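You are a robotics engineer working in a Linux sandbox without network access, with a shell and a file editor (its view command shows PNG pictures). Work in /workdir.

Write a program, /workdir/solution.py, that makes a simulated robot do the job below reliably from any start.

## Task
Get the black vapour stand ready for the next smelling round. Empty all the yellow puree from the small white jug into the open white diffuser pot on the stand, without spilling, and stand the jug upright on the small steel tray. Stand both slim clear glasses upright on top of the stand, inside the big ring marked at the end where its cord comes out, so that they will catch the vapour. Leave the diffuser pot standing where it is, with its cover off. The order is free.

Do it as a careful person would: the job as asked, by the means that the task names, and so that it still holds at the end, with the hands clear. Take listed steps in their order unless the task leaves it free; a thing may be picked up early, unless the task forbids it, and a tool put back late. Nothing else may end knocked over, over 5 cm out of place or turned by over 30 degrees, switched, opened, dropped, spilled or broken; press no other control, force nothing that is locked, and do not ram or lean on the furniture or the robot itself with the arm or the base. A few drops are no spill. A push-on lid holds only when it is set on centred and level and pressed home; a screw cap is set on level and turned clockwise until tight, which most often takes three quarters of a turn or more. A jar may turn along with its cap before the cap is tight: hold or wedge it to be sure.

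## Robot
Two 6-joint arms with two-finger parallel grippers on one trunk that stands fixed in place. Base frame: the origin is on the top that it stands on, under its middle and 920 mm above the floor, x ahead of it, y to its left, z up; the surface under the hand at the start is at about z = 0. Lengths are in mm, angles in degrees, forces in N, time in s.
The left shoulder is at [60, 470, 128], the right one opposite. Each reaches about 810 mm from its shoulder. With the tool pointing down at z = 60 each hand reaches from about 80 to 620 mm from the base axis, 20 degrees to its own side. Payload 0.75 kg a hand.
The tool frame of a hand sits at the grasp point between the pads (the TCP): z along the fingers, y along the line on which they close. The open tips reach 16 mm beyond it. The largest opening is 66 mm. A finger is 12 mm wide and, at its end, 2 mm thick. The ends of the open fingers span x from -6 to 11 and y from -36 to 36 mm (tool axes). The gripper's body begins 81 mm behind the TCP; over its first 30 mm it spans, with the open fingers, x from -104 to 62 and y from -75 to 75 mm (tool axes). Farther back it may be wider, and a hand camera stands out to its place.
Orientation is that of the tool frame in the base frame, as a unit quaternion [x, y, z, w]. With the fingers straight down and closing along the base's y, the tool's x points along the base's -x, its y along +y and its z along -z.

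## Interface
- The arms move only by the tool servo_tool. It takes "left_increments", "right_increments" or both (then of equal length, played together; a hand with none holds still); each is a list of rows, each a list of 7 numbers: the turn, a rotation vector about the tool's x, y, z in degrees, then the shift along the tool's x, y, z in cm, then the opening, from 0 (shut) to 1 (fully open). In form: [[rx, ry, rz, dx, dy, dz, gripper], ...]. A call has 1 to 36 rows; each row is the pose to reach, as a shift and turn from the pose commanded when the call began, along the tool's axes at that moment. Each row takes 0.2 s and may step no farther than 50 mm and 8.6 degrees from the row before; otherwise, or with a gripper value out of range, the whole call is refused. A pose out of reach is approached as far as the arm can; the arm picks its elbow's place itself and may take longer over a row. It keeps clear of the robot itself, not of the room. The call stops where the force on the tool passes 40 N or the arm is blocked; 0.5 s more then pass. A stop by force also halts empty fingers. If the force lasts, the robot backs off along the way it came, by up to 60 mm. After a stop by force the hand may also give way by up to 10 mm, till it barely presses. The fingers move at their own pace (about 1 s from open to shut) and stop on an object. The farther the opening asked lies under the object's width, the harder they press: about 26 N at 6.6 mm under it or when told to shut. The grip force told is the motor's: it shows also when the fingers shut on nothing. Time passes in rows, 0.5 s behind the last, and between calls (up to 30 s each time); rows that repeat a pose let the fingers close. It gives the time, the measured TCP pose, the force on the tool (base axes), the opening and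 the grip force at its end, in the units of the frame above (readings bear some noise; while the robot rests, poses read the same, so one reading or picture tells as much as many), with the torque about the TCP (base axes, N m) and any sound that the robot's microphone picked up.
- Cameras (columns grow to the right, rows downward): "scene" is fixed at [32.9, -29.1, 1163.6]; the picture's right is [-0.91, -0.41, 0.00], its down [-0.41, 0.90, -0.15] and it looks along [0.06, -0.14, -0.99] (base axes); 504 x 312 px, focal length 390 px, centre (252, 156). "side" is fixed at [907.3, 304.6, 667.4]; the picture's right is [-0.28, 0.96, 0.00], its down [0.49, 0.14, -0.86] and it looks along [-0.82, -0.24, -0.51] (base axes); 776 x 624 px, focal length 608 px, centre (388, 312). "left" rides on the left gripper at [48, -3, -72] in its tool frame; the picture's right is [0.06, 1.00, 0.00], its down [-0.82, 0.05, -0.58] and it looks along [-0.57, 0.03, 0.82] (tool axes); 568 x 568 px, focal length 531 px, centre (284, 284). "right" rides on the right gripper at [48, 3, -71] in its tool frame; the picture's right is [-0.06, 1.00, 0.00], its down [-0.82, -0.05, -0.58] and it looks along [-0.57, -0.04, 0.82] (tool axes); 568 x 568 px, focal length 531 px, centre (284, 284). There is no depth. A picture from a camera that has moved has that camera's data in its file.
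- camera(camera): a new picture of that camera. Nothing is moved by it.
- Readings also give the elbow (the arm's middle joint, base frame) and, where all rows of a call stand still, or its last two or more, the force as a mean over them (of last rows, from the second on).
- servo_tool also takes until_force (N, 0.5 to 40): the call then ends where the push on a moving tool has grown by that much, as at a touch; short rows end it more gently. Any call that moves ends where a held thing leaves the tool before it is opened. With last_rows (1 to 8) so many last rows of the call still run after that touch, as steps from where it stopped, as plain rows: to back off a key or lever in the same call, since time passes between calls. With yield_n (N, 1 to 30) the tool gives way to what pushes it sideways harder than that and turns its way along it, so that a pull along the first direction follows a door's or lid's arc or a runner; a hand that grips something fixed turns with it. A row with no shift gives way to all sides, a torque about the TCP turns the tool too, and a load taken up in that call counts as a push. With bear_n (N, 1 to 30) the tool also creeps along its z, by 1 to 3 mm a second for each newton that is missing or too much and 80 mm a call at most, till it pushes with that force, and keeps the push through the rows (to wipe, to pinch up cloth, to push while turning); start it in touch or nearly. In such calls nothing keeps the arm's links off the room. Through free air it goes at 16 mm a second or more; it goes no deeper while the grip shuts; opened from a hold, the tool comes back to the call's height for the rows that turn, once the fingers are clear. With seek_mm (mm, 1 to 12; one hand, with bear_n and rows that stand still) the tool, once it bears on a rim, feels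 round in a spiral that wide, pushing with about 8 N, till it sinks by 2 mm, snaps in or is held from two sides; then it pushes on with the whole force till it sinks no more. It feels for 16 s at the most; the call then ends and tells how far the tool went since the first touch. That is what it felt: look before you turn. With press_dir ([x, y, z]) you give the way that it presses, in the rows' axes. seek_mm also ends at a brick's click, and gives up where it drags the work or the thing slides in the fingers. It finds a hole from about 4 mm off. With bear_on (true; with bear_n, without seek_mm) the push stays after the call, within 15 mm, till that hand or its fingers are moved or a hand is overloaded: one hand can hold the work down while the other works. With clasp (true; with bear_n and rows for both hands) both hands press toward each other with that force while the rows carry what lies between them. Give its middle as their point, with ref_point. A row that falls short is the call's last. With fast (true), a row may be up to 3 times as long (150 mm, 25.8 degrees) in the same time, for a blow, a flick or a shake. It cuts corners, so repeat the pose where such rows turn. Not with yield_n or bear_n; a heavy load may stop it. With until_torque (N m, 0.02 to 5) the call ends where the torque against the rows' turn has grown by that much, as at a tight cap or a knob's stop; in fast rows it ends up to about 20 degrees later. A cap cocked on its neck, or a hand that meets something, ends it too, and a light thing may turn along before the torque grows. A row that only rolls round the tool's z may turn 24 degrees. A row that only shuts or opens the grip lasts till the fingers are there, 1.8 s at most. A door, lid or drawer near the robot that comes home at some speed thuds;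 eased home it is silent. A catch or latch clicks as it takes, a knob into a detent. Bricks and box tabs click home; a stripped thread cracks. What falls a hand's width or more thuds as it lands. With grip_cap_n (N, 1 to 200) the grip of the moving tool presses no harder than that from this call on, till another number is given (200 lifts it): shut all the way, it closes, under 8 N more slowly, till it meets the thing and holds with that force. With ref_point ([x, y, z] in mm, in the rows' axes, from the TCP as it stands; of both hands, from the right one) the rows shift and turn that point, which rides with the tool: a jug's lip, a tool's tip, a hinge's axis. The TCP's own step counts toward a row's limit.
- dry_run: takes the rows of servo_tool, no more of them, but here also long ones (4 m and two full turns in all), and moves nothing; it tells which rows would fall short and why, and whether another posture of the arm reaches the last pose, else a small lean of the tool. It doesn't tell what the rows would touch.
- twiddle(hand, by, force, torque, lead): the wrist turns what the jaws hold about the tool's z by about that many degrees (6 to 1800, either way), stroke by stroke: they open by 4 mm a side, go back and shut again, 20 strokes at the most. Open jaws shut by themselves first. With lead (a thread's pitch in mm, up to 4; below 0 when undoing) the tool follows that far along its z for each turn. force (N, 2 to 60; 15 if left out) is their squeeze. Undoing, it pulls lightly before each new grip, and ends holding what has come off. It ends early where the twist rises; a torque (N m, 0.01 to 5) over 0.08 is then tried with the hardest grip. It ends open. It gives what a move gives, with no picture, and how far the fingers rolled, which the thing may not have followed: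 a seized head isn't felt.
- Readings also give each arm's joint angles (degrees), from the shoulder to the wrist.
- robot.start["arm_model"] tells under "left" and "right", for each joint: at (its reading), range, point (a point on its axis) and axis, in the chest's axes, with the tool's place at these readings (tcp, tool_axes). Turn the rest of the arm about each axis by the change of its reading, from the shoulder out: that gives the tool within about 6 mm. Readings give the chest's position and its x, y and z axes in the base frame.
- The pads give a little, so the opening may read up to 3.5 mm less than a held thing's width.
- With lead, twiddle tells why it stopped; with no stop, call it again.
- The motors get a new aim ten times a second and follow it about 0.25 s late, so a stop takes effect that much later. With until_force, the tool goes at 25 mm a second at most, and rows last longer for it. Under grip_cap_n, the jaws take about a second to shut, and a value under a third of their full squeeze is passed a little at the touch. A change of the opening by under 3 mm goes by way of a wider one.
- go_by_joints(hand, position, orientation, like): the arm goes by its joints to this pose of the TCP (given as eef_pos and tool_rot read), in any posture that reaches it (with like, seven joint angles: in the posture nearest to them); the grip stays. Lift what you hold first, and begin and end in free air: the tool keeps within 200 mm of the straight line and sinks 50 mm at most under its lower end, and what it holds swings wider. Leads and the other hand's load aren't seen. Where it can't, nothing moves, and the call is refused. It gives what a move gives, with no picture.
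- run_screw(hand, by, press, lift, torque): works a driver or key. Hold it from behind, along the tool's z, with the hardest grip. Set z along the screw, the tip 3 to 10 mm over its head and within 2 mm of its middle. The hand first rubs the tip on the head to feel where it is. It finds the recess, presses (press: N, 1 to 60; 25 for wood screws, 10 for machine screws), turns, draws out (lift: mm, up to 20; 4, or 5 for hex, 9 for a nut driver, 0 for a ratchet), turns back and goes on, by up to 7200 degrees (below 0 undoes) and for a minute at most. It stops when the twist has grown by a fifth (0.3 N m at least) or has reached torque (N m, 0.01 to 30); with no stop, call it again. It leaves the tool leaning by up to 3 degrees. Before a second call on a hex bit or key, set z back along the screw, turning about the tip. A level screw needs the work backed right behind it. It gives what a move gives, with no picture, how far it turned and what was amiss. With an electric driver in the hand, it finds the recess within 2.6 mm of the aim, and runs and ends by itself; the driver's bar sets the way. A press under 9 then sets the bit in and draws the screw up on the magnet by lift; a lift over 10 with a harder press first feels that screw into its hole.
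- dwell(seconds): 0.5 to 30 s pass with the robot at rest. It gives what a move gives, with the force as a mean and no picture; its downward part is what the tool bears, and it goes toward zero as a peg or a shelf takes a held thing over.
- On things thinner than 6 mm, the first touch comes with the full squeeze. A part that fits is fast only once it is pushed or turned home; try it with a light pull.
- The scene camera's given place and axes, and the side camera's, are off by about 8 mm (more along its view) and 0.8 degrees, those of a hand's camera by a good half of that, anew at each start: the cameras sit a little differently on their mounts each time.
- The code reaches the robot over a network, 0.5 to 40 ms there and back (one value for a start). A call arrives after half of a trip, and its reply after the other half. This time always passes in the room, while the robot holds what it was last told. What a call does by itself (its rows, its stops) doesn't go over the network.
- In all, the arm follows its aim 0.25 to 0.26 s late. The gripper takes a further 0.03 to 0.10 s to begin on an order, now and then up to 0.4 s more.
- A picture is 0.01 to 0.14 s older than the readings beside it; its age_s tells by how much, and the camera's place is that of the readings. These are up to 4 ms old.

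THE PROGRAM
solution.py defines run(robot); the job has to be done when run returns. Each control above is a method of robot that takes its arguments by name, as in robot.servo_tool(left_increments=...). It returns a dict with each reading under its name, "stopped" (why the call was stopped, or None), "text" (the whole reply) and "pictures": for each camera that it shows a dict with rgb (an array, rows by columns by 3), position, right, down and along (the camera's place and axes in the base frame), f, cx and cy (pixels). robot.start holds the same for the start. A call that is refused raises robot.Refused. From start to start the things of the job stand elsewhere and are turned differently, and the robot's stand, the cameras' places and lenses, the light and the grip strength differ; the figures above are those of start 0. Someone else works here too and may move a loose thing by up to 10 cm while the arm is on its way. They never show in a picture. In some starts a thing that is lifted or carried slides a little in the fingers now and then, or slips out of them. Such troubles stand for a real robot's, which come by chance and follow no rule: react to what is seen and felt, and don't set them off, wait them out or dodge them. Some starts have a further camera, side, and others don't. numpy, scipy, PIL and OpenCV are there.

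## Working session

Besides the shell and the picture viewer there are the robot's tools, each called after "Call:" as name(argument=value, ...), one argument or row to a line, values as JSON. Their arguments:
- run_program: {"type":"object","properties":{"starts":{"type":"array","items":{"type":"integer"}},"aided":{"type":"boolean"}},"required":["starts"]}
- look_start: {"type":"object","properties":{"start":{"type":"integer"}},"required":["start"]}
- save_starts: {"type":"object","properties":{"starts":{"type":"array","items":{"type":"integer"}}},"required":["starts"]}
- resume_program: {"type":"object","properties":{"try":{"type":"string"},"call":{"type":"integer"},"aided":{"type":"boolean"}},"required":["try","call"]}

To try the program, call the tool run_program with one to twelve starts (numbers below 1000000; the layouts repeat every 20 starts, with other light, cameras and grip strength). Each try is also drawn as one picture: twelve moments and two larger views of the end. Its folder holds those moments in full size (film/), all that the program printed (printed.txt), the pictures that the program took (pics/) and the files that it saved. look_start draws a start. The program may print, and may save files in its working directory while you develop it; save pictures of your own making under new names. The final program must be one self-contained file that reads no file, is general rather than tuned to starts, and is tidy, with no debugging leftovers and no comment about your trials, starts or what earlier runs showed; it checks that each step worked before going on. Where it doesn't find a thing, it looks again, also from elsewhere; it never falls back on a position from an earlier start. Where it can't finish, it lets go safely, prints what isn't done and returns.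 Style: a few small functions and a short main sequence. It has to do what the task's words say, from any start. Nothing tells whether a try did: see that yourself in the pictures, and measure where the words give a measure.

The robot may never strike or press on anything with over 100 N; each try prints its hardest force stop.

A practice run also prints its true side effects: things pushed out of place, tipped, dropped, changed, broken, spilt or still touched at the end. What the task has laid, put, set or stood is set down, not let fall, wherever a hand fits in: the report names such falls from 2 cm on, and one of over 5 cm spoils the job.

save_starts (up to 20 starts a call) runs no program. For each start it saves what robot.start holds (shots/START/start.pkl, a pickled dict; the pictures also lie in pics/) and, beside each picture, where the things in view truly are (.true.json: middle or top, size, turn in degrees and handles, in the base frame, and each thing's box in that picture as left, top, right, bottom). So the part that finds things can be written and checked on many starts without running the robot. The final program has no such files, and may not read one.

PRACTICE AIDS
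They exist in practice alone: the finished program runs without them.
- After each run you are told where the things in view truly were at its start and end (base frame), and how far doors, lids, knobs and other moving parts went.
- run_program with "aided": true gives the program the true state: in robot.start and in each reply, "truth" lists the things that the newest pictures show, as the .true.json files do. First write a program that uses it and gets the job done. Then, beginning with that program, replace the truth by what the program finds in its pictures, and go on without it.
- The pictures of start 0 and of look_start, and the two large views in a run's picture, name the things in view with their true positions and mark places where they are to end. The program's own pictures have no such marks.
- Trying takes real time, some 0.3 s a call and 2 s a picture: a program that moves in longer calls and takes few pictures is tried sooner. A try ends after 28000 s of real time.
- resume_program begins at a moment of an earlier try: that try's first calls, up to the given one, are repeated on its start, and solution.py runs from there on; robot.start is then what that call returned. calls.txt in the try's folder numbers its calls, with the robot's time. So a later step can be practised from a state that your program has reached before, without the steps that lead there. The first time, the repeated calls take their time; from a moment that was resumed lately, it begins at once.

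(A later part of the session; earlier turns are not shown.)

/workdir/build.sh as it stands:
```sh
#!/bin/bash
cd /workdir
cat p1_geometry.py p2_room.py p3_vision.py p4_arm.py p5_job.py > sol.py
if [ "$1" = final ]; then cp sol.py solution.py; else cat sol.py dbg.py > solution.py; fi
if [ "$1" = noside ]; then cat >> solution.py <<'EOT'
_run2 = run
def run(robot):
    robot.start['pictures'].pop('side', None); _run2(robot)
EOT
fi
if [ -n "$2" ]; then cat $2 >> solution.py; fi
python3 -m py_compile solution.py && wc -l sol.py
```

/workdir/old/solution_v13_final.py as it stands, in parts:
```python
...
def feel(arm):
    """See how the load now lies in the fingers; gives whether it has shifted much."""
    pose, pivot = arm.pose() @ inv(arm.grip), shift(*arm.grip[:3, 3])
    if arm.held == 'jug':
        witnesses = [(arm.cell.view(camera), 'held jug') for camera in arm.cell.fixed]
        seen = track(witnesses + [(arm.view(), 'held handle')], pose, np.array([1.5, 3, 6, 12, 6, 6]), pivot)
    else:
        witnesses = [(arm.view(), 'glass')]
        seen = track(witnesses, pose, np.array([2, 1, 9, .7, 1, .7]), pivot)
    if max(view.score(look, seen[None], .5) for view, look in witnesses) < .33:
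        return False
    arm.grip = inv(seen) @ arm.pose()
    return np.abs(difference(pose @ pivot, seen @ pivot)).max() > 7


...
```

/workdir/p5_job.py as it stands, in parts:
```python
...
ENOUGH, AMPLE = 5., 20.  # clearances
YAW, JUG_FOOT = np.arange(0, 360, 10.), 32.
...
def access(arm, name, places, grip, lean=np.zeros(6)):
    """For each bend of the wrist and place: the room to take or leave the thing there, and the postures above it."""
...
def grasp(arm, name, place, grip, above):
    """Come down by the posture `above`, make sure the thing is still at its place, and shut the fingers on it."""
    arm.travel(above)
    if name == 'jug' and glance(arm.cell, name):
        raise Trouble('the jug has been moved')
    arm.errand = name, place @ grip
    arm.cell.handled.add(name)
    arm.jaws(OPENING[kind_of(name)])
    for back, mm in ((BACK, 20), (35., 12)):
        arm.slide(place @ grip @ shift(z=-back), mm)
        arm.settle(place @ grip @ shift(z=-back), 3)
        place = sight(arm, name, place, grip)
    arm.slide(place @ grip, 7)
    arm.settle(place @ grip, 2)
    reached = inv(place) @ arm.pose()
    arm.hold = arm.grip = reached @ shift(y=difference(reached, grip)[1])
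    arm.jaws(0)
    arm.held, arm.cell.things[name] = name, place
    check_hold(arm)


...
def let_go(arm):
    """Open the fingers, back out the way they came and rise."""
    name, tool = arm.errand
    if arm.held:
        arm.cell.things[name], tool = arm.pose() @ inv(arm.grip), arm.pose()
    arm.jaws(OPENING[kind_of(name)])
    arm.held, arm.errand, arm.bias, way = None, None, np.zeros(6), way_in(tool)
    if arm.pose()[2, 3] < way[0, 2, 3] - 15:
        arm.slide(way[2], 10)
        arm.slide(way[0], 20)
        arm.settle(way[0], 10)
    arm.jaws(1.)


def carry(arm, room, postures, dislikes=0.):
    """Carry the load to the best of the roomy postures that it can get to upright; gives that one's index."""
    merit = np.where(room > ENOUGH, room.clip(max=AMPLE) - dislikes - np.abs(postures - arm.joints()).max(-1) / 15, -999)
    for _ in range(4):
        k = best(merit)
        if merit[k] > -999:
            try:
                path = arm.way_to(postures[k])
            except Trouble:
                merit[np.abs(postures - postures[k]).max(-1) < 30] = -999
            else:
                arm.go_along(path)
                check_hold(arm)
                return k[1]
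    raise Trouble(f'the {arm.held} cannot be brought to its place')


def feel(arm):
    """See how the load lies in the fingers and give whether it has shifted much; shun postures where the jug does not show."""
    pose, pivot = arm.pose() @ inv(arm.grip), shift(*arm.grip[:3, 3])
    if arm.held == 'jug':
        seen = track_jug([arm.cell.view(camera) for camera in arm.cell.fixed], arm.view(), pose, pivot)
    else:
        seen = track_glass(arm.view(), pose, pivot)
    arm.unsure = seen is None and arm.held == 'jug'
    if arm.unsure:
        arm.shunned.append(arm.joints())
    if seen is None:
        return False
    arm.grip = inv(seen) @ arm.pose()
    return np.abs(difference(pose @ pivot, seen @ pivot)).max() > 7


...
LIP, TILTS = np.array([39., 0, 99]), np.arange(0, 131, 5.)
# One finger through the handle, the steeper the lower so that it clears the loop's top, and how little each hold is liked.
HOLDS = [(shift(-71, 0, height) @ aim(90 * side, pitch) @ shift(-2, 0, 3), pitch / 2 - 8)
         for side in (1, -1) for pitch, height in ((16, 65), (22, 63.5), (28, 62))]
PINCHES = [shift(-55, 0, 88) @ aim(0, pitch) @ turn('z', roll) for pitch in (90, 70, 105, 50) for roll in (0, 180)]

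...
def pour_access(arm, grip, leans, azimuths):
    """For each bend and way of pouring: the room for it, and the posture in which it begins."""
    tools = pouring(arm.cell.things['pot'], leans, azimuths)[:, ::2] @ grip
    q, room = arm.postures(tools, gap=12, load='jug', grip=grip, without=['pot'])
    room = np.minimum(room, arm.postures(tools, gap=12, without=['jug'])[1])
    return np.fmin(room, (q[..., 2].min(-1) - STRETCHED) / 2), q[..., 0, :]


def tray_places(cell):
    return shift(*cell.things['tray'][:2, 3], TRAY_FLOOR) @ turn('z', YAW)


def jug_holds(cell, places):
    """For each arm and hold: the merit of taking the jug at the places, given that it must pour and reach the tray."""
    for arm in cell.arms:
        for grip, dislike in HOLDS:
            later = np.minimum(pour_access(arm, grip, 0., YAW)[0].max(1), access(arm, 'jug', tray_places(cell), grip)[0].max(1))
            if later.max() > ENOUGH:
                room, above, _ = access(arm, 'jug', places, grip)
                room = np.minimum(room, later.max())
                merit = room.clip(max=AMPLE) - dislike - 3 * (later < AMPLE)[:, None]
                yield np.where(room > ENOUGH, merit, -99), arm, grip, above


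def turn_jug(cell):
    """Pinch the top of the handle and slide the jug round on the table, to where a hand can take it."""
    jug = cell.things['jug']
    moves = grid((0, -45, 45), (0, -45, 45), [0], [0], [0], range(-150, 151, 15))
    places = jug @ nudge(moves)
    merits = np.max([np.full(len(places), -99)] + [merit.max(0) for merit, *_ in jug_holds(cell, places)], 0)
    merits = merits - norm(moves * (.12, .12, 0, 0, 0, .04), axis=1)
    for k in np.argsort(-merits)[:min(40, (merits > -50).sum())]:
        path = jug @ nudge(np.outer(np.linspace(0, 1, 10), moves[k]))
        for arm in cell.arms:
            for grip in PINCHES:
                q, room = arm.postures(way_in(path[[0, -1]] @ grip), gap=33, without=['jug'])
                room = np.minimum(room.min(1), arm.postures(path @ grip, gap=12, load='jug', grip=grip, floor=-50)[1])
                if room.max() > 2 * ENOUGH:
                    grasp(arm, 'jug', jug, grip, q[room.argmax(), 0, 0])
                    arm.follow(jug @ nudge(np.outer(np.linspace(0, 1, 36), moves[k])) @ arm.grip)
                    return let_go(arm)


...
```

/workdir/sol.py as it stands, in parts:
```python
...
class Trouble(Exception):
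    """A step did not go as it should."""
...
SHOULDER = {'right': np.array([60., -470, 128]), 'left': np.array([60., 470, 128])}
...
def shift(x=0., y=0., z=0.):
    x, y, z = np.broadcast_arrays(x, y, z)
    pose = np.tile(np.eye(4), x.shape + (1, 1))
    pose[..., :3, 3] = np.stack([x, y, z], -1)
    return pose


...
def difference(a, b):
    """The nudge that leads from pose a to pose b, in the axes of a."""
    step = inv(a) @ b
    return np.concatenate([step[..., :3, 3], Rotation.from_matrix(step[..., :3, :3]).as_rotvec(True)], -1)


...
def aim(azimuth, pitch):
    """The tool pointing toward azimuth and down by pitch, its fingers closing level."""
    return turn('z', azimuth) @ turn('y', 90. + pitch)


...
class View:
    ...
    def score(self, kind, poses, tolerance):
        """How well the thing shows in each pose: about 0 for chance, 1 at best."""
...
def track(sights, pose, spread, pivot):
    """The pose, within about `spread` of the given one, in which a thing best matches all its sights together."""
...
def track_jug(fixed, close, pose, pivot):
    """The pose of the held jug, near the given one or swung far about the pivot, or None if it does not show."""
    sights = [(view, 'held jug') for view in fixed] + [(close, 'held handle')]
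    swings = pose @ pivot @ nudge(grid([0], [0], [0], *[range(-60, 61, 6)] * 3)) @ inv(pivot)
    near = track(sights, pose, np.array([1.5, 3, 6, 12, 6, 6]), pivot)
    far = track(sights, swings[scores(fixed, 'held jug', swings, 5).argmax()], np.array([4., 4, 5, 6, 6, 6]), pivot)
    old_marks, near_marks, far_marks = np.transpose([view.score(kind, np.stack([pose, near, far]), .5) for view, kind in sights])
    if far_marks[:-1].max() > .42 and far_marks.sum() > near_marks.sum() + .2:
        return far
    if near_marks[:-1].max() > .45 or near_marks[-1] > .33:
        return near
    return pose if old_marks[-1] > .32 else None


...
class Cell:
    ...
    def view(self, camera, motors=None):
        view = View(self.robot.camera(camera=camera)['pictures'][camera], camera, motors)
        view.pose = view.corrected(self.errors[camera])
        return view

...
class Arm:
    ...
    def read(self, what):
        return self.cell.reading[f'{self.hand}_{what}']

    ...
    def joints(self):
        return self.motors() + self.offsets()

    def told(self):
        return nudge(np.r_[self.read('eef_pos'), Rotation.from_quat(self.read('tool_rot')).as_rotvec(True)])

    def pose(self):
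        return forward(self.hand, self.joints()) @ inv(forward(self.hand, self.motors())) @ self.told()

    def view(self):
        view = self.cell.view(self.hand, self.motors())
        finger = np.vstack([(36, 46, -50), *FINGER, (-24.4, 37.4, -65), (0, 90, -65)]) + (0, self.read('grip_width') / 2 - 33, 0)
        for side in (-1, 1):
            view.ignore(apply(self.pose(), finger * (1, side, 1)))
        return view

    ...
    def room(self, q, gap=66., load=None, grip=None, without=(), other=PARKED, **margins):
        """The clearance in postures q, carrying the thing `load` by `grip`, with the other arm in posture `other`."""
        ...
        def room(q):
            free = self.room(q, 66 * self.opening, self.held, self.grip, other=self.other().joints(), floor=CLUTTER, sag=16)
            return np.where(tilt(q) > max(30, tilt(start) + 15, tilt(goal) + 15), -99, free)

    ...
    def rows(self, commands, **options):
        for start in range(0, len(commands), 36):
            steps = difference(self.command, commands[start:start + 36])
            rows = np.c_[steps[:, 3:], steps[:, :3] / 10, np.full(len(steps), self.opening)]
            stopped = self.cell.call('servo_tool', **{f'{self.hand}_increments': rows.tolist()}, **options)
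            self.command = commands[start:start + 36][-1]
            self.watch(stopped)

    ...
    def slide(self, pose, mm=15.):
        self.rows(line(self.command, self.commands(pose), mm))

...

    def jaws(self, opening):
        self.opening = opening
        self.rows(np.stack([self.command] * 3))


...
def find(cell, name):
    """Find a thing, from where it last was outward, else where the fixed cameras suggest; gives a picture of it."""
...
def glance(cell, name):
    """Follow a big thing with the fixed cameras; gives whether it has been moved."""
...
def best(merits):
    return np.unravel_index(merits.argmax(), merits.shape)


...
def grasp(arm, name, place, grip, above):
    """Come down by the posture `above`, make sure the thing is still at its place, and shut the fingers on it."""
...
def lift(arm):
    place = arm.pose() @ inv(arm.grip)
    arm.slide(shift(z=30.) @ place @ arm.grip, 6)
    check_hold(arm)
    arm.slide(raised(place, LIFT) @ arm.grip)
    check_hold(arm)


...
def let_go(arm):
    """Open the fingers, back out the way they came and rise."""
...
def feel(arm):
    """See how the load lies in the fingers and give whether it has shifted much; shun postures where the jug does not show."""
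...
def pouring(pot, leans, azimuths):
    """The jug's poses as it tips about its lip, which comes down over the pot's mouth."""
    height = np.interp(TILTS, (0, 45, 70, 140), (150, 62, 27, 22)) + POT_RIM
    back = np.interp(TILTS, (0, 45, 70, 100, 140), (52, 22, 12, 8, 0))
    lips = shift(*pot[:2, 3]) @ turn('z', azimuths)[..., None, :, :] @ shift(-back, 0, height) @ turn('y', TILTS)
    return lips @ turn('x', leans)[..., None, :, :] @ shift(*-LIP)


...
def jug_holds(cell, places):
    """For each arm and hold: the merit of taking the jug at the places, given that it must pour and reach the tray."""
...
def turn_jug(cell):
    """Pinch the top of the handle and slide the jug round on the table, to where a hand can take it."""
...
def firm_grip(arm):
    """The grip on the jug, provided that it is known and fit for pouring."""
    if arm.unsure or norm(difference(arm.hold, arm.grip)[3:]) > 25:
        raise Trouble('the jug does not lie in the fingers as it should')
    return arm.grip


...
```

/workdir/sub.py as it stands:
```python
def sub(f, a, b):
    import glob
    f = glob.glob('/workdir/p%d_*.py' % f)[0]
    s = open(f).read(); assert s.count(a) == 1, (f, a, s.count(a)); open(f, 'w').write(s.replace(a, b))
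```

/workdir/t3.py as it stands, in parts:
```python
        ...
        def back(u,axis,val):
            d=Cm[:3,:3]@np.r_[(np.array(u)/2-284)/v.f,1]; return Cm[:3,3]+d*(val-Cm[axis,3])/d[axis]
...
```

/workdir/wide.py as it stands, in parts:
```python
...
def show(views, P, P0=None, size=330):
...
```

View /workdir/v/ov.png

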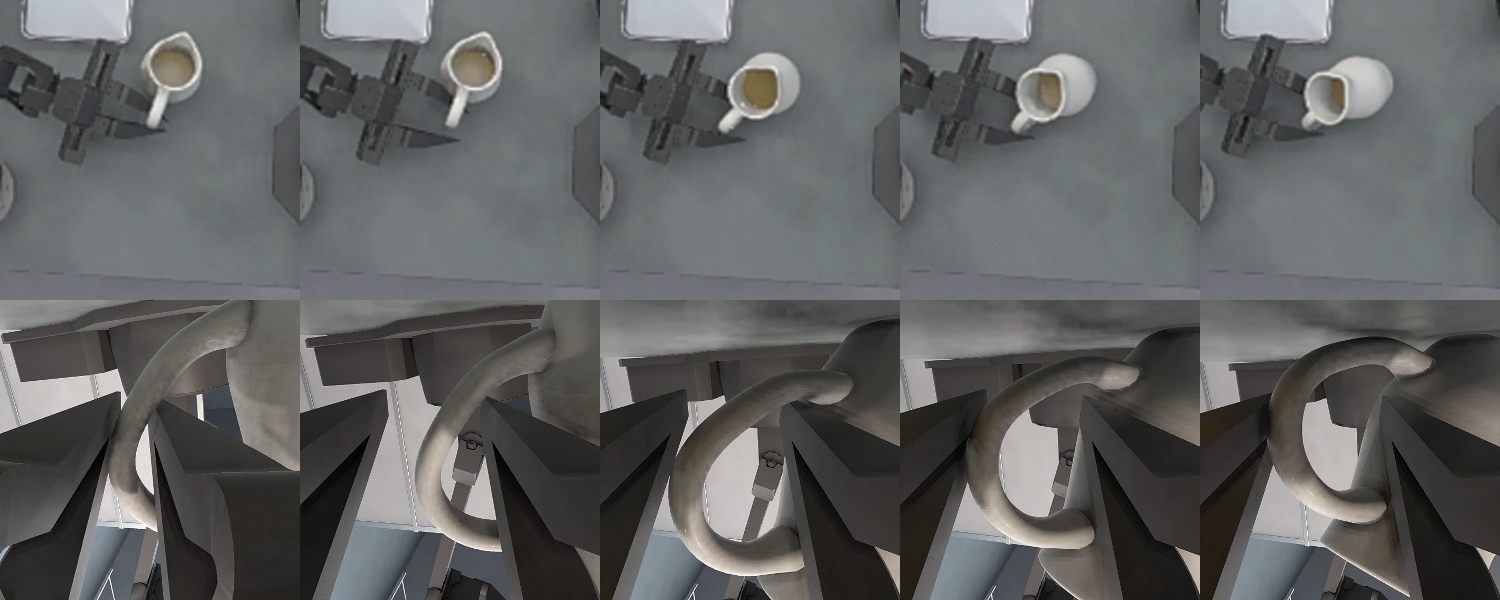

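```bash
cd /workdir && python3 - <<'EOF'
from sub import sub
sub(3, """    old_marks, near_marks, far_marks = np.transpose([view.score(kind, np.stack([pose, near, far]), .5) for view, kind in sights])
    if far_marks[:-1].max() > .42 and far_marks.sum() > near_marks.sum() + .2:
        return far
    if near_marks[:-1].max() > .45 or near_marks[-1] > .33:
        return near
    return pose if old_marks[-1] > .32 else None
""", """    near_marks, far_marks = np.transpose([view.score(kind, np.stack([near, far]), .5) for view, kind in sights])
    if far_marks[:-1].max() > .42 and far_marks.sum() > near_marks.sum() + .2:
        return far
    if near_marks[:-1].max() > .45 or near_marks[-1] > .33:
        return near
    near = track(sights[-1:], pose, np.array([1.5, 3, 6, 8, 6, 6]), pivot)
    return near if close.score('held handle', near[None], .5) > .37 else None
""")
sub(5, """    if arm.unsure:
        arm.shunned.append(arm.joints())
    if seen is None:
""", """    if seen is None:
""")
sub(5, '"""See how the load lies in the fingers and give whether it has shifted much; shun postures where the jug does not show."""', '"""See how the load now lies in the fingers; gives whether it has shifted much."""')
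sub(5, """    merit = np.where(room > ENOUGH, room.clip(max=AMPLE) - dislikes - np.abs(postures - arm.joints()).max(-1) / 15, -999)
""", """    effort = np.abs(postures - arm.joints()).max(-1) / 15
    merit = np.where(room > ENOUGH, room.clip(max=AMPLE) - dislikes - effort - 10 * (arm.unsure & (effort < 1.5)), -999)
""")
sub(5, '"""Carry the load to the best of the roomy postures that it can get to upright; gives that one\'s index."""', '"""Carry the load upright to the best roomy posture, a new one if it did not show in this; gives that one\'s index."""')
sub(5, """    arm.hold = arm.grip = reached @ shift(y=difference(reached, grip)[1])
""", """    arm.hold = arm.grip = reached @ shift(y=difference(reached, grip)[1])
    arm.unsure = False
""")
sub(5, """    if arm.pose()[2, 3] < way[0, 2, 3] - 15:
        arm.slide(way[2], 10)
""", """    if arm.pose()[2, 3] < way[0, 2, 3] - 15:
        if name == 'jug':
            arm.brace()
        arm.slide(way[2], 10)
""")
sub(4, """    def jaws(self, opening):
""", '''    def brace(self):
        """Raise the command till the hand begins to rise, so that it does not sink when it is drawn back."""
        start = self.told()[2, 3]
        for _ in range(10):
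            if self.told()[2, 3] < start + 1.5:
                self.rows(shift(z=4.) @ self.command[None])
        self.bias[2] = self.command[2, 3] - self.told()[2, 3]

    def jaws(self, opening):
''')
sub(5, """# One finger through the handle, the steeper the lower so that it clears the loop's top, and how little each hold is liked.
HOLDS = [(shift(-71, 0, height) @ aim(90 * side, pitch) @ shift(-2, 0, 3), pitch / 2 - 8)
         for side in (1, -1) for pitch, height in ((16, 65), (22, 63.5), (28, 62))]
""", """# One finger through the handle, and how little each hold is liked: the steeper, the lower in the loop and the less firm.
HOLDS = [(shift(-71, 0, height) @ aim(90 * side, pitch) @ shift(-2, 0, 3), dislike)
         for side in (1, -1) for pitch, height, dislike in ((16, 65, 0), (22, 63.5, 6), (28, 62, 20))]
""")
sub(5, """                merit = room.clip(max=AMPLE) - dislike - 3 * (later < AMPLE)[:, None]
""", """                stretch = (norm((places @ grip)[:, :2, 3] - SHOULDER[arm.hand][:2], axis=1) - 500).clip(0)
                merit = room.clip(max=AMPLE) - dislike - 3 * (later < AMPLE)[:, None] - stretch / 10
""")
EOF
grep -n "def pour(" -A 24 p5_job.py; ./build.sh debug; python3 fake.py "range(20)" | cut -c1-75
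```

```text
479:def pour(cell, arm):
480-    """Tip the jug over the pot stage by stage, let it drain, and right it again whatever happens."""
481-    ways = grid((0, -9, 9, -18, 18), YAW)
482-    for _ in range(4):
483-        way = ways[carry(arm, *pour_access(arm, firm_grip(arm), *ways.T), np.abs(ways[:, 0]) * 1.5)]
484-        if not any([feel(arm), glance(cell, 'pot')]):
485-            break
486-    jugs, grip, done = pouring(cell.things['pot'], *way), firm_grip(arm), 0
487-    try:
488-        for end in np.searchsorted(TILTS, (5, 30, 50, *range(65, 140, 10))):
489-            arm.follow(jugs[done:end] @ grip)
490-            done = end
491-            check_hold(arm)
492-            if TILTS[end - 1] in (45, 60):
493-                feel(arm)
494-                grip = firm_grip(arm)
495-            arm.settle(jugs[end - 1] @ grip, 5)
496-        cell.call('dwell', seconds=6)
497-    finally:
498-        arm.bias[2] = max(arm.bias[2], 0) + 15
499-        arm.follow(jugs[done::-1] @ grip)
500-
501-
502-def is_full(view, jug):
503-    """Whether puree shows on the jug's floor, in a picture from above."""
1352 sol.py
0 | r jug p90 c71 | r jug p16 c25 put r234 t0 | r fir p90 c20 put r48 t0 | 
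1 | r jug p16 c25 put r373 t0 | l fir p90 c24 put r48 t0 | l sec p75 c55 pu
2 | r jug p16 c25 put r261 t0 | l fir p90 c29 put r48 t0 | l sec p90 c55 pu
3 | r jug p90 c71 | r jug p16 c25 put r281 t0 | l fir p90 c23 put r48 t0 | 
4 | r jug p16 c23 put r236 t0 | l fir p90 c8 put r48 t0 | l sec p90 c36 put
5 | r jug p22 c33 put r303 t0 | l fir p90 c29 put r48 t0 | l sec p90 c22 pu
6 | r jug p90 c56 | r jug p16 c22 put r246 t0 | r fir p75 c21 put r63 t0 | 
7 | l jug p90 c35 | l jug p16 c20 put r300 t0 | l fir p90 c44 put r48 t0 | 
8 | r jug p90 c71 | r jug p22 c33 put r258 t0 | l fir p90 c36 put r48 t0 | 
9 | r jug p90 c54 | r jug p16 c25 put r289 t0 | r fir p75 c23 put r48 t0 | 
10 | r jug p90 c62 | r jug p16 c25 put r246 t0 | l fir p90 c20 put r63 t0 |
11 | r jug p16 c25 put r262 t0 | l fir p90 c21 put r48 t0 | l sec p75 c16 p
12 | r jug p16 c11 put r315 t0 | l fir p90 c23 put r48 t0 | l sec p90 c21 p
13 | r jug p90 c30 | r jug p16 c25 put r348 t0 | r fir p90 c30 put r48 t0 |
14 | r jug p16 c25 put r269 t0 | l fir p90 c22 put r48 t0 | l sec p90 c52 p
15 | r jug p16 c25 put r272 t0 | l fir p90 c17 put r48 t0 | l sec p75 c42 p
16 | r jug p90 c70 | r jug p22 c25 put r246 t0 | l fir p90 c23 put r48 t0 |
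17 | r jug p90 c71 | r jug p16 c25 put r210 t0 | l fir p90 c23 put r48 t0 |
18 | r jug p16 c17 put r343 t0 | l fir p90 c29 put r48 t0 | l sec p90 c55 p
19 | r jug p16 c25 put r295 t0 | r fir p90 c28 put r63 t0 | l sec p90 c26 p
```

```bash
cd /workdir && python3 - <<'EOF'
from sub import sub
sub(5, '''def turn_jug(cell):
    """Pinch the top of the handle and slide the jug round on the table, to where a hand can take it."""
''', '''def turn_jug(cell, least):
    """Pinch the top of the handle and slide the jug round till a hold has the least merit; gives False if there is no way."""
''')
sub(5, "[:min(40, (merits > -50).sum())]:", "[:min(40, (merits > max(least, -50)).sum())]:")
sub(5, """                    return let_go(arm)
""", """                    let_go(arm)
                    return True
    return False
""")
sub(5, '''    """Take the jug by its handle, turning it first where no good hold is to be had."""
    for least in (ENOUGH, -50, -50):
        jug = cell.things['jug']
        options = list(jug_holds(cell, jug[None]))
        if options and max(option[0].max() for option in options) > least:
            merit, arm, grip, above = max(options, key=lambda option: option[0].max())
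            grasp(arm, 'jug', jug, grip, above[best(merit)])
            lift(arm)
            return arm
        turn_jug(cell)
        find(cell, 'jug')
    raise Trouble('no hand can take the jug')
''', '''    """Take the jug by its handle, turning it first where that gains a much better hold."""
    for gain in (6.5, 15, 999):
        options = jug_holds(cell, cell.things['jug'][None])
        merit, arm, grip, above = max(options, key=lambda option: option[0].max(), default=np.full(4, -99))
        if merit.max() + gain > AMPLE or not turn_jug(cell, merit.max() + gain):
            break
        find(cell, 'jug')
    if merit.max() < -50:
        raise Trouble('no hand can take the jug')
    grasp(arm, 'jug', cell.things['jug'], grip, above[best(merit)])
    lift(arm)
    return arm
''')
sub(5, '''def firm_grip(arm):
    """The grip on the jug, provided that it is known and fit for pouring."""
    if arm.unsure or norm(difference(arm.hold, arm.grip)[3:]) > 25:
        raise Trouble('the jug does not lie in the fingers as it should')
    return arm.grip
''', '''def firm_grip(arm):
    """The grip on the jug, provided that it is fit for pouring."""
    if norm(difference(arm.hold, arm.grip)[3:]) > 25:
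        raise Trouble('the jug has swung in the fingers')
    return arm.grip
''')
sub(5, """        if not any([feel(arm), glance(cell, 'pot')]):
            break
""", """        if not any([feel(arm), glance(cell, 'pot'), arm.unsure]):
            break
    if arm.unsure:
        raise Trouble('it was not seen how the jug lies in the fingers')
""")
EOF
./build.sh debug; cat fake.py | head -60; python3 fake.py "range(20)" | cut -c1-75
```

```text
1356 sol.py
"""Kinematic stand-in for planning tests."""
import sys,time,sol
from sol import *
from dev import start
from lay import layout
np.set_printoptions(precision=0,suppress=True,linewidth=200)
class Fake:
    class Refused(Exception): pass
    def __init__(s,n):
        s.start=dict(start(n)); s.r=dict(s.start); s.calls=0; s.q={h:np.delete(s.r[h+'_joint angles'],2) for h in SHOULDER}; s.path=0
    def put(s,h,q):
        s.path+=np.abs(q-s.q[h]).max(); s.q[h]=q; T=forward(h,q); s.r=dict(s.r); s.calls+=1
        s.r.update({h+'_joint angles':np.insert(q,2,0),h+'_eef_pos':T[:3,3],h+'_tool_rot':Rotation.from_matrix(T[:3,:3]).as_quat(),'stopped':None}); return s.r
    def go_by_joints(s,hand,position,orientation,like): return s.put(hand,np.delete(like,2))
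    def dwell(s,seconds): return s.r
    def servo_tool(s,**k):
        h=[h for h in SHOULDER if h+'_increments' in k][0]; rows=np.array(k[h+'_increments']); T=forward(h,s.q[h])@nudge(np.c_[rows[:,3:6]*10,rows[:,:3]])
        q=inverse(h,T,np.sign(s.q[h][4]))
        if not ((q>LOWEST)&(q<HIGHEST)).all(): print('   LIMIT',q[[0,-1]])
        return s.put(h,q[-1])
def setup(n,jitter=0):
    r=Fake(n%40); c=Cell(r); o=layout(n%40); c.margin=25; rng=np.random.default_rng(n)
    c.things.update({'stand':o['stand'],'pot':o['pot'],'tray':o['tray'],'jug':o['jug'],'first glass':o['glass1'],'second glass':o['glass2']})
    if jitter:
        name=['jug','first glass','second glass','tray','jug'][(n//20)%5]
        for _ in range(100):
            a=rng.uniform(0,7); P=shift(np.cos(a)*jitter,np.sin(a)*jitter)@c.things[name]
            pts=apply(P,np.array({'jug':[(0,0,5),(-40,0,50)],'tray':[(0,0,5)],'glass':[(0,0,5)]}[kind_of(name)],float))
            if to_things(pts,c.without(name)).min()>{'jug':50,'tray':95,'glass':35}[kind_of(name)] and apply(inv(o['stand']),pts)[0,1]>-330: c.things[name]=P; break
    return r,c
log=[]
sol.check_hold=lambda a:None; sol.feel=lambda a:None; sol.sight=lambda a,n,p,g:p; sol.is_full=lambda *a:True; sol.holds=lambda a:True; sol.glance=lambda *a:False; sol.find=lambda *a:None; sol.refine=lambda v,k,p,*a:(1,p); Arm.view=lambda s:None
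def _down(arm,place,*a): arm.errand=arm.held,place@arm.grip; arm.slide(place@arm.grip); log.append('put r%.0f t%.0f'%(apart(place,arm.cell.things['stand']@RING),np.degrees(np.arccos(place[2,2].clip(-1,1)))))
sol.set_down=_down
_g=sol.grasp
def _grasp(arm,name,place,grip,above): _g(arm,name,place,grip,above); log.append('| %s %s p%.0f c%.0f'%(arm.hand[0],name[:3],np.degrees(np.arcsin(-grip[2,2])),arm.room(arm.joints()[None],66*OPENING[kind_of(name)],without=[name])[0]))
sol.grasp=_grasp
def lay_down(c,n):
    rng=np.random.default_rng(n); name=GLASSES[n%2]
    for _ in range(200):
        P=shift(*rng.normal(0,50,2))@c.things[name]@turn('z',rng.uniform(0,360))
        if to_things(apply(P,np.array([(-40,0,18),(0,0,18),(40,0,18.)])),c.without(name)).min()>19: c.things[name]=P@LAID; return name
if __name__=='__main__' and sys.argv[-1]=='lying':
  for n in eval(sys.argv[1]):
    r,c=setup(n%40,0); log.clear(); t0=time.time(); c.things['jug']=shift(*c.things['tray'][:2,3],4); name=lay_down(c,n)
    log.append('%s y%.0f '%((c.things[name]@inv(LAID))[:2,3],heading(c.things[name]@inv(LAID)))+'gap %.0f'%(to_things(apply(c.things[name],upright(10,49,90.)),c.without(name)).min()-19))
    try:
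        for k in range(5):
            if serve_glass(c,name): break
        else: log.append('NOT DONE')
    except Trouble as e: log.append('TROUBLE %s'%e)
    print(n,*log,'%.0fs'%(time.time()-t0))
elif __name__=='__main__':
  for n in eval(sys.argv[1]):
    r,c=setup(n%40,0) if len(sys.argv)<3 else setup(n,float(sys.argv[2])); log.clear(); t0=time.time()
    try:
        serve_jug(c)
        for g in('first glass','second glass'): serve_glass(c,g)
        for a in c.arms: a.travel(PARKED)
    except Trouble as e: log.append('TROUBLE %s'%e)
0 | r jug p90 c71 | r jug p16 c25 put r234 t0 | r fir p90 c20 put r48 t0 | 
1 | r jug p16 c25 put r373 t0 | l fir p90 c24 put r48 t0 | l sec p75 c55 pu
2 | r jug p16 c25 put r261 t0 | l fir p90 c29 put r48 t0 | l sec p90 c55 pu
3 | r jug p90 c71 | r jug p16 c25 put r281 t0 | l fir p90 c23 put r48 t0 | 
4 | r jug p16 c23 put r236 t0 | l fir p90 c8 put r48 t0 | l sec p90 c36 put
5 | r jug p22 c33 put r303 t0 | l fir p90 c29 put r48 t0 | l sec p90 c22 pu
6 | r jug p90 c56 | r jug p16 c22 put r246 t0 | r fir p75 c21 put r63 t0 | 
7 | l jug p90 c35 | l jug p16 c20 put r300 t0 | l fir p90 c44 put r48 t0 | 
8 | r jug p90 c71 | r jug p22 c33 put r258 t0 | l fir p90 c36 put r48 t0 | 
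9 | r jug p90 c54 | r jug p16 c25 put r289 t0 | r fir p75 c23 put r48 t0 | 
10 | r jug p90 c62 | r jug p16 c25 put r246 t0 | l fir p90 c20 put r63 t0 |
11 | r jug p16 c25 put r262 t0 | l fir p90 c21 put r48 t0 | l sec p75 c16 p
12 | r jug p16 c11 put r315 t0 | l fir p90 c23 put r48 t0 | l sec p90 c21 p
13 | r jug p90 c30 | r jug p16 c25 put r348 t0 | r fir p90 c30 put r48 t0 |
14 | r jug p16 c25 put r269 t0 | l fir p90 c22 put r48 t0 | l sec p90 c52 p
15 | r jug p16 c25 put r272 t0 | l fir p90 c17 put r48 t0 | l sec p75 c42 p
16 | r jug p22 c25 put r246 t0 | l fir p90 c23 put r48 t0 | l sec p90 c28 p
17 | r jug p90 c71 | r jug p16 c25 put r210 t0 | l fir p90 c23 put r48 t0 |
18 | r jug p16 c17 put r343 t0 | l fir p90 c29 put r48 t0 | l sec p90 c55 p
19 | r jug p16 c25 put r295 t0 | r fir p90 c28 put r63 t0 | l sec p90 c26 p
```

```bash
cd /workdir && python3 - <<'EOF'
from sub import sub
import re
s = open('p5_job.py').read()
a, b = s.index('def jug_holds('), s.index('def turn_jug(')
s = s[:a] + '''def jug_holds(cell, places):
    """For each arm and hold: the merit of taking the jug at the places, given that it must pour and reach the tray."""
    for arm, (grip, dislike) in product(cell.arms, HOLDS):
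        later = np.minimum(pour_access(arm, grip, 0., YAW)[0].max(1), access(arm, 'jug', tray_places(cell), grip)[0].max(1))
        room, above, _ = access(arm, 'jug', places, grip)
        stretch = (norm((places @ grip)[:, :2, 3] - SHOULDER[arm.hand][:2], axis=1) - 500).clip(0)
        merit = min(later.max(), AMPLE) - 2 * (AMPLE - room).clip(0) - dislike - 3 * (later < AMPLE)[:, None] - stretch / 10
        yield np.where(np.minimum(room, later.max()) > ENOUGH, merit.clip(-49), -99), arm, grip, above


''' + s[b:]
open('p5_job.py', 'w').write(s)
sub(5, """    merits = np.max([np.full(len(places), -99)] + [merit.max(0) for merit, *_ in jug_holds(cell, places)], 0)
    merits = merits - norm(moves * (.12, .12, 0, 0, 0, .04), axis=1)
""", """    merits = np.max([merit for merit, *_ in jug_holds(cell, places)], (0, 1)) - norm(moves * (.12, .12, 0, 0, 0, .04), axis=1)
""")
sub(5, """        options = jug_holds(cell, cell.things['jug'][None])
        merit, arm, grip, above = max(options, key=lambda option: option[0].max(), default=np.full(4, -99))
""", """        merit, arm, grip, above = max(jug_holds(cell, cell.things['jug'][None]), key=lambda option: option[0].max())
""")
sub(5, "merit.clip(-49)", "merit")
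EOF
./build.sh debug; python3 fake.py "range(20)" | sed -E 's/\| [lr] fir.*calls/calls/'; python3 fake.py "list(range(20))+list(range(80,100))" 90 | sed -E 's/\| [lr] fir.*calls/calls/'
```

```text
1351 sol.py
0 | r jug p90 c71 | r jug p16 c25 put r234 t0 calls 101 6s
1 | r jug p16 c25 put r373 t0 calls 88 5s
2 | r jug p16 c25 put r261 t0 calls 76 3s
3 | r jug p90 c71 | r jug p16 c25 put r281 t0 calls 92 6s
4 | r jug p16 c23 put r236 t0 calls 78 9s
5 | r jug p22 c33 put r303 t0 calls 78 5s
6 | r jug p90 c56 | r jug p16 c22 put r246 t0 calls 89 6s
7 | l jug p90 c35 | l jug p16 c20 put r300 t0 calls 108 7s
8 | r jug p90 c71 | r jug p22 c33 put r258 t0 calls 95 5s
9 | r jug p90 c54 | r jug p16 c25 put r289 t0 calls 91 5s
10 | r jug p90 c62 | r jug p16 c25 put r246 t0 calls 95 5s
11 | r jug p16 c25 put r262 t0 calls 80 4s
12 | r jug p90 c71 | r jug p16 c25 put r315 t0 calls 95 6s
13 | r jug p90 c30 | r jug p16 c25 put r348 t0 calls 104 5s
14 | r jug p16 c25 put r269 t0 calls 81 3s
15 | r jug p16 c25 put r272 t0 calls 76 4s
16 | r jug p22 c25 put r246 t0 calls 78 5s
17 | r jug p90 c71 | r jug p16 c25 put r210 t0 calls 91 6s
18 | r jug p22 c33 put r343 t0 calls 74 3s
19 | r jug p16 c25 put r295 t0 calls 91 5s
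0 | r jug p90 c55 | r jug p16 c25 put r234 t0 calls 93 5s
1 | r jug p22 c33 put r373 t0 calls 94 5s
2 | r jug p90 c71 | r jug p16 c25 put r261 t0 calls 92 5s
3 | r jug p90 c56 | r jug p16 c25 put r281 t0 calls 94 6s
4 | r jug p22 c33 put r236 t0 calls 76 10s
5 | r jug p90 c71 | r jug p22 c33 put r303 t0 calls 96 6s
6 | r jug p16 c23 put r246 t0 calls 89 4s
7 | l jug p90 c30 | l jug p16 c25 put r300 t0 calls 107 7s
8 | r jug p22 c33 put r258 t0 calls 79 6s
9 | r jug p16 c25 put r289 t0 calls 78 4s
10 | r jug p90 c71 | r jug p16 c23 put r246 t0 calls 95 6s
11 | r jug p16 c25 put r262 t0 calls 80 5s
12 | r jug p90 c14 | r jug p16 c23 put r315 t0 calls 96 6s
13 | r jug p90 c50 | r jug p22 c21 put r348 t0 calls 100 5s
14 | r jug p22 c33 put r269 t0 calls 85 4s
15 | r jug p90 c71 | r jug p16 c25 put r272 t0 calls 92 5s
16 | r jug p90 c71 | r jug p22 c33 put r246 t0 calls 91 7s
17 | r jug p90 c71 | r jug p16 c25 put r210 t0 calls 91 6s
18 | r jug p90 c71 | r jug p16 c25 put r343 t0 calls 94 5s
19 | r jug p90 c55 | r jug p16 c25 put r295 t0 calls 97 7s
80 | r jug p90 c47 | r jug p16 c20 put r234 t0 calls 93 6s
81 | r jug p22 c33 put r373 t0 calls 87 5s
82 | r jug p16 c25 put r261 t0 calls 77 3s
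83 | r jug p90 c71 | r jug p16 c20 put r281 t0 calls 95 6s
84 | r jug p90 c71 | r jug p16 c25 put r236 t0 calls 92 12s
85 | r jug p90 c71 | r jug p22 c33 put r303 t0 calls 96 5s
86 | r jug p90 c71 | r jug p16 c25 put r246 t0 calls 97 6s
87 | l jug p90 c34 | l jug p16 c21 put r300 t0 calls 106 7s
88 | r jug p22 c33 put r258 t0 calls 79 5s
89 | r jug p16 c25 put r289 t0 calls 78 4s
90 | r jug p90 c71 | r jug p16 c25 put r246 t0 calls 95 7s
91 | r jug p16 c25 put r262 t0 calls 80 6s
92 | r jug p16 c24 put r315 t0 calls 80 6s
93 | r jug p90 c53 | r jug p22 c24 put r348 t0 calls 98 6s
94 | r jug p90 c65 | r jug p16 c25 put r269 t0 calls 96 6s
95 | r jug p16 c25 put r272 t0 calls 75 6s
96 | r jug p90 c60 | r jug p22 c33 put r246 t0 calls 95 8s
97 | r jug p90 c71 | r jug p16 c25 put r210 t0 calls 90 7s
98 | r jug p90 c71 | r jug p16 c25 put r343 t0 calls 89 8s
99 | r jug p16 c25 put r295 t0 calls 85 8s
```

```bash
cd /workdir && ./build.sh debug && python3 mkres.py 44_216 63 "
def tr(tag):
    for c in ('scene',): r = robot.camera(camera=c)
    t = [t for t in r['truth'] if t['name'] == 'milk jug']
    _say(tag, t and (t[0]['centre'], t[0].get('yaw'), t[0].get('tilt')), _p(arm.pose()), arm.read('wrist_force'), arm.read('grip_width'), arm.bias)
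arm = cell.arms[1]; arm.command = shift(z=-2.4) @ arm.command
tr('drawn'); tool = arm.pose()
arm.jaws(.5); tr('open')
way = way_in(tool); arm.brace(); tr('braced')
for p in line(tool, way[2], 14): arm.slide(p, 10); tr('back')
"
```

```text
1351 sol.py
```

Call:
resume_program(
  try="044_start216",
  call=224,
  aided=true,
)

```text
start 216: the program ran to its end; ended at 315 s after 27 calls; force stops 0; side effects: none; picture: runs/046_start216/film.png
truly, at the start (base frame, mm): milk jug middle [111.0, -120.0, 50.0], turned 14.0 degrees; mist diffuser middle [327.0, 182.0, 114.0], turned -27.0 degrees; catch tray top [260.0, -110.0, 4.0], turned -90.0 degrees; aroma glass middle [80.0, 84.0, 49.0], turned 53.0 degrees; second vapour ring top [296.0, 123.0, 75.0], turned -90.0 degrees; aroma glass middle [129.0, 240.0, 49.0], turned 16.0 degrees; black photo camera middle [275.0, -468.0, 56.0], turned -165.0 degrees; diffuser cover middle [480.0, 430.0, 52.0], turned -90.0 degrees; black vapour stand middle [296.0, 230.0, 43.0], turned -90.0 degrees; water test tube middle [591.0, 459.0, 54.0], turned -92.0 degrees; water test tube middle [590.0, 432.0, 54.0], turned -92.0 degrees; pear juice test tube middle [592.0, 487.0, 54.0], turned -92.0 degrees; water test tube middle [606.0, -451.0, 54.0], turned -91.0 degrees; water test tube middle [607.0, -424.0, 54.0], turned -91.0 degrees; black vapour stand cord middle [456.0, -386.0, -48.0]; lime syrup test tube middle [614.0, 458.0, 54.0], turned -92.0 degrees
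truly, at the end (base frame, mm): milk jug middle [141.0, -226.0, 50.0], turned 159.0 degrees; mist diffuser middle [327.0, 182.0, 114.0], turned -27.0 degrees; catch tray top [260.0, -110.0, 4.0], turned -90.0 degrees; aroma glass middle [80.0, 84.0, 49.0], turned 53.0 degrees; second vapour ring top [296.0, 123.0, 75.0], turned -90.0 degrees; aroma glass middle [129.0, 240.0, 49.0], turned 16.0 degrees; grinder catch tray middle [260.0, -110.0, 7.0], turned -90.0 degrees; black photo camera middle [275.0, -468.0, 56.0], turned -165.0 degrees; water test tube middle [606.0, -451.0, 54.0], turned -91.0 degrees; water test tube middle [607.0, -424.0, 54.0], turned -91.0 degrees; black vapour stand cord middle [456.0, -386.0, -48.0]; pear juice test tube middle [607.0, -396.0, 54.0], turned -91.0 degrees; black vapour stand middle [296.0, 230.0, 43.0], turned -90.0 degrees; lime syrup test tube middle [629.0, -452.0, 54.0], turned -91.0 degrees; lime syrup test tube middle [629.0, -424.0, 54.0], turned -91.0 degrees; cherry juice test tube middle [630.0, -397.0, 54.0], turned -91.0 degrees
=============================================================================================================================================================================================================================================================================================================================================================================================================================================================================================================================================================================================================================================================================================================================================================================================================================================================================================================================================================================================================================================================================================================================================================================================================================================================================================================================================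======================================================================================================================================================================================================================================================================================================================================================================================================================================================================================================================================================================================================================================================================================================================================================================================================================================================================================================================================================================================================================================================================================================================================================================================================================================================
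```

```bash
cd /workdir && grep -E "drawn|open|back|braced" runs/046_start216/printed.txt | cut -c1-190
```

```text
  301    5 #2  drawn ([142.0, -226.0, 50.0], 163.0, 0) (94.3 -218.4 58.4 y39 t104.5) [1.0, -20.4, 3.6] 9.6 [0. 0. 0. 0. 0. 0.]
  303    7 #3  open ([142.0, -226.0, 50.0], 162.0, 0) (93.8 -214.9 52.3 y44 t105.2) [-0.7, 0.1, 3.7] 32.5 [0. 0. 0. 0. 0. 0.]
  309   13 #12  braced ([141.0, -226.0, 50.0], 159.0, 0) (94.0 -212.0 55.8 y51 t107.7) [1.0, -8.4, -8.7] 32.4 [ 0.   0.  36.3  0.   0.   0. ]
  310   15 #13  back ([141.0, -226.0, 50.0], 159.0, 0) (97.5 -202.0 64.2 y51 t107.9) [1.6, -19.5, -8.0] 32.4 [ 0.   0.  36.3  0.   0.   0. ]
  311   16 #14  back ([141.0, -226.0, 50.0], 159.0, 0) (99.7 -188.7 68.9 y51 t107.8) [1.9, -18.7, -8.3] 32.4 [ 0.   0.  36.3  0.   0.   0. ]
  312   17 #15  back ([141.0, -226.0, 50.0], 159.0, 0) (102.9 -177.0 75.3 y51 t107.5) [2.4, -18.1, -7.8] 32.4 [ 0.   0.  36.3  0.   0.   0. ]
  313   18 #16  back ([141.0, -226.0, 50.0], 159.0, 0) (105.2 -164.9 78.8 y51 t107.6) [1.2, -17.3, -8.6] 32.4 [ 0.   0.  36.3  0.   0.   0. ]
  314   19 #17  back ([141.0, -226.0, 50.0], 159.0, 0) (107.7 -152.1 83.2 y51 t107.5) [1.9, -17.3, -5.7] 32.4 [ 0.   0.  36.3  0.   0.   0. ]
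  315   21 #18  back ([141.0, -226.0, 50.0], 159.0, 0) (110.7 -140.5 87.6 y51 t107.6) [2.4, -17.5, -6.4] 32.4 [ 0.   0.  36.3  0.   0.   0. ]
```

```bash
cd /workdir && ./build.sh debug
```

```text
1351 sol.py
```

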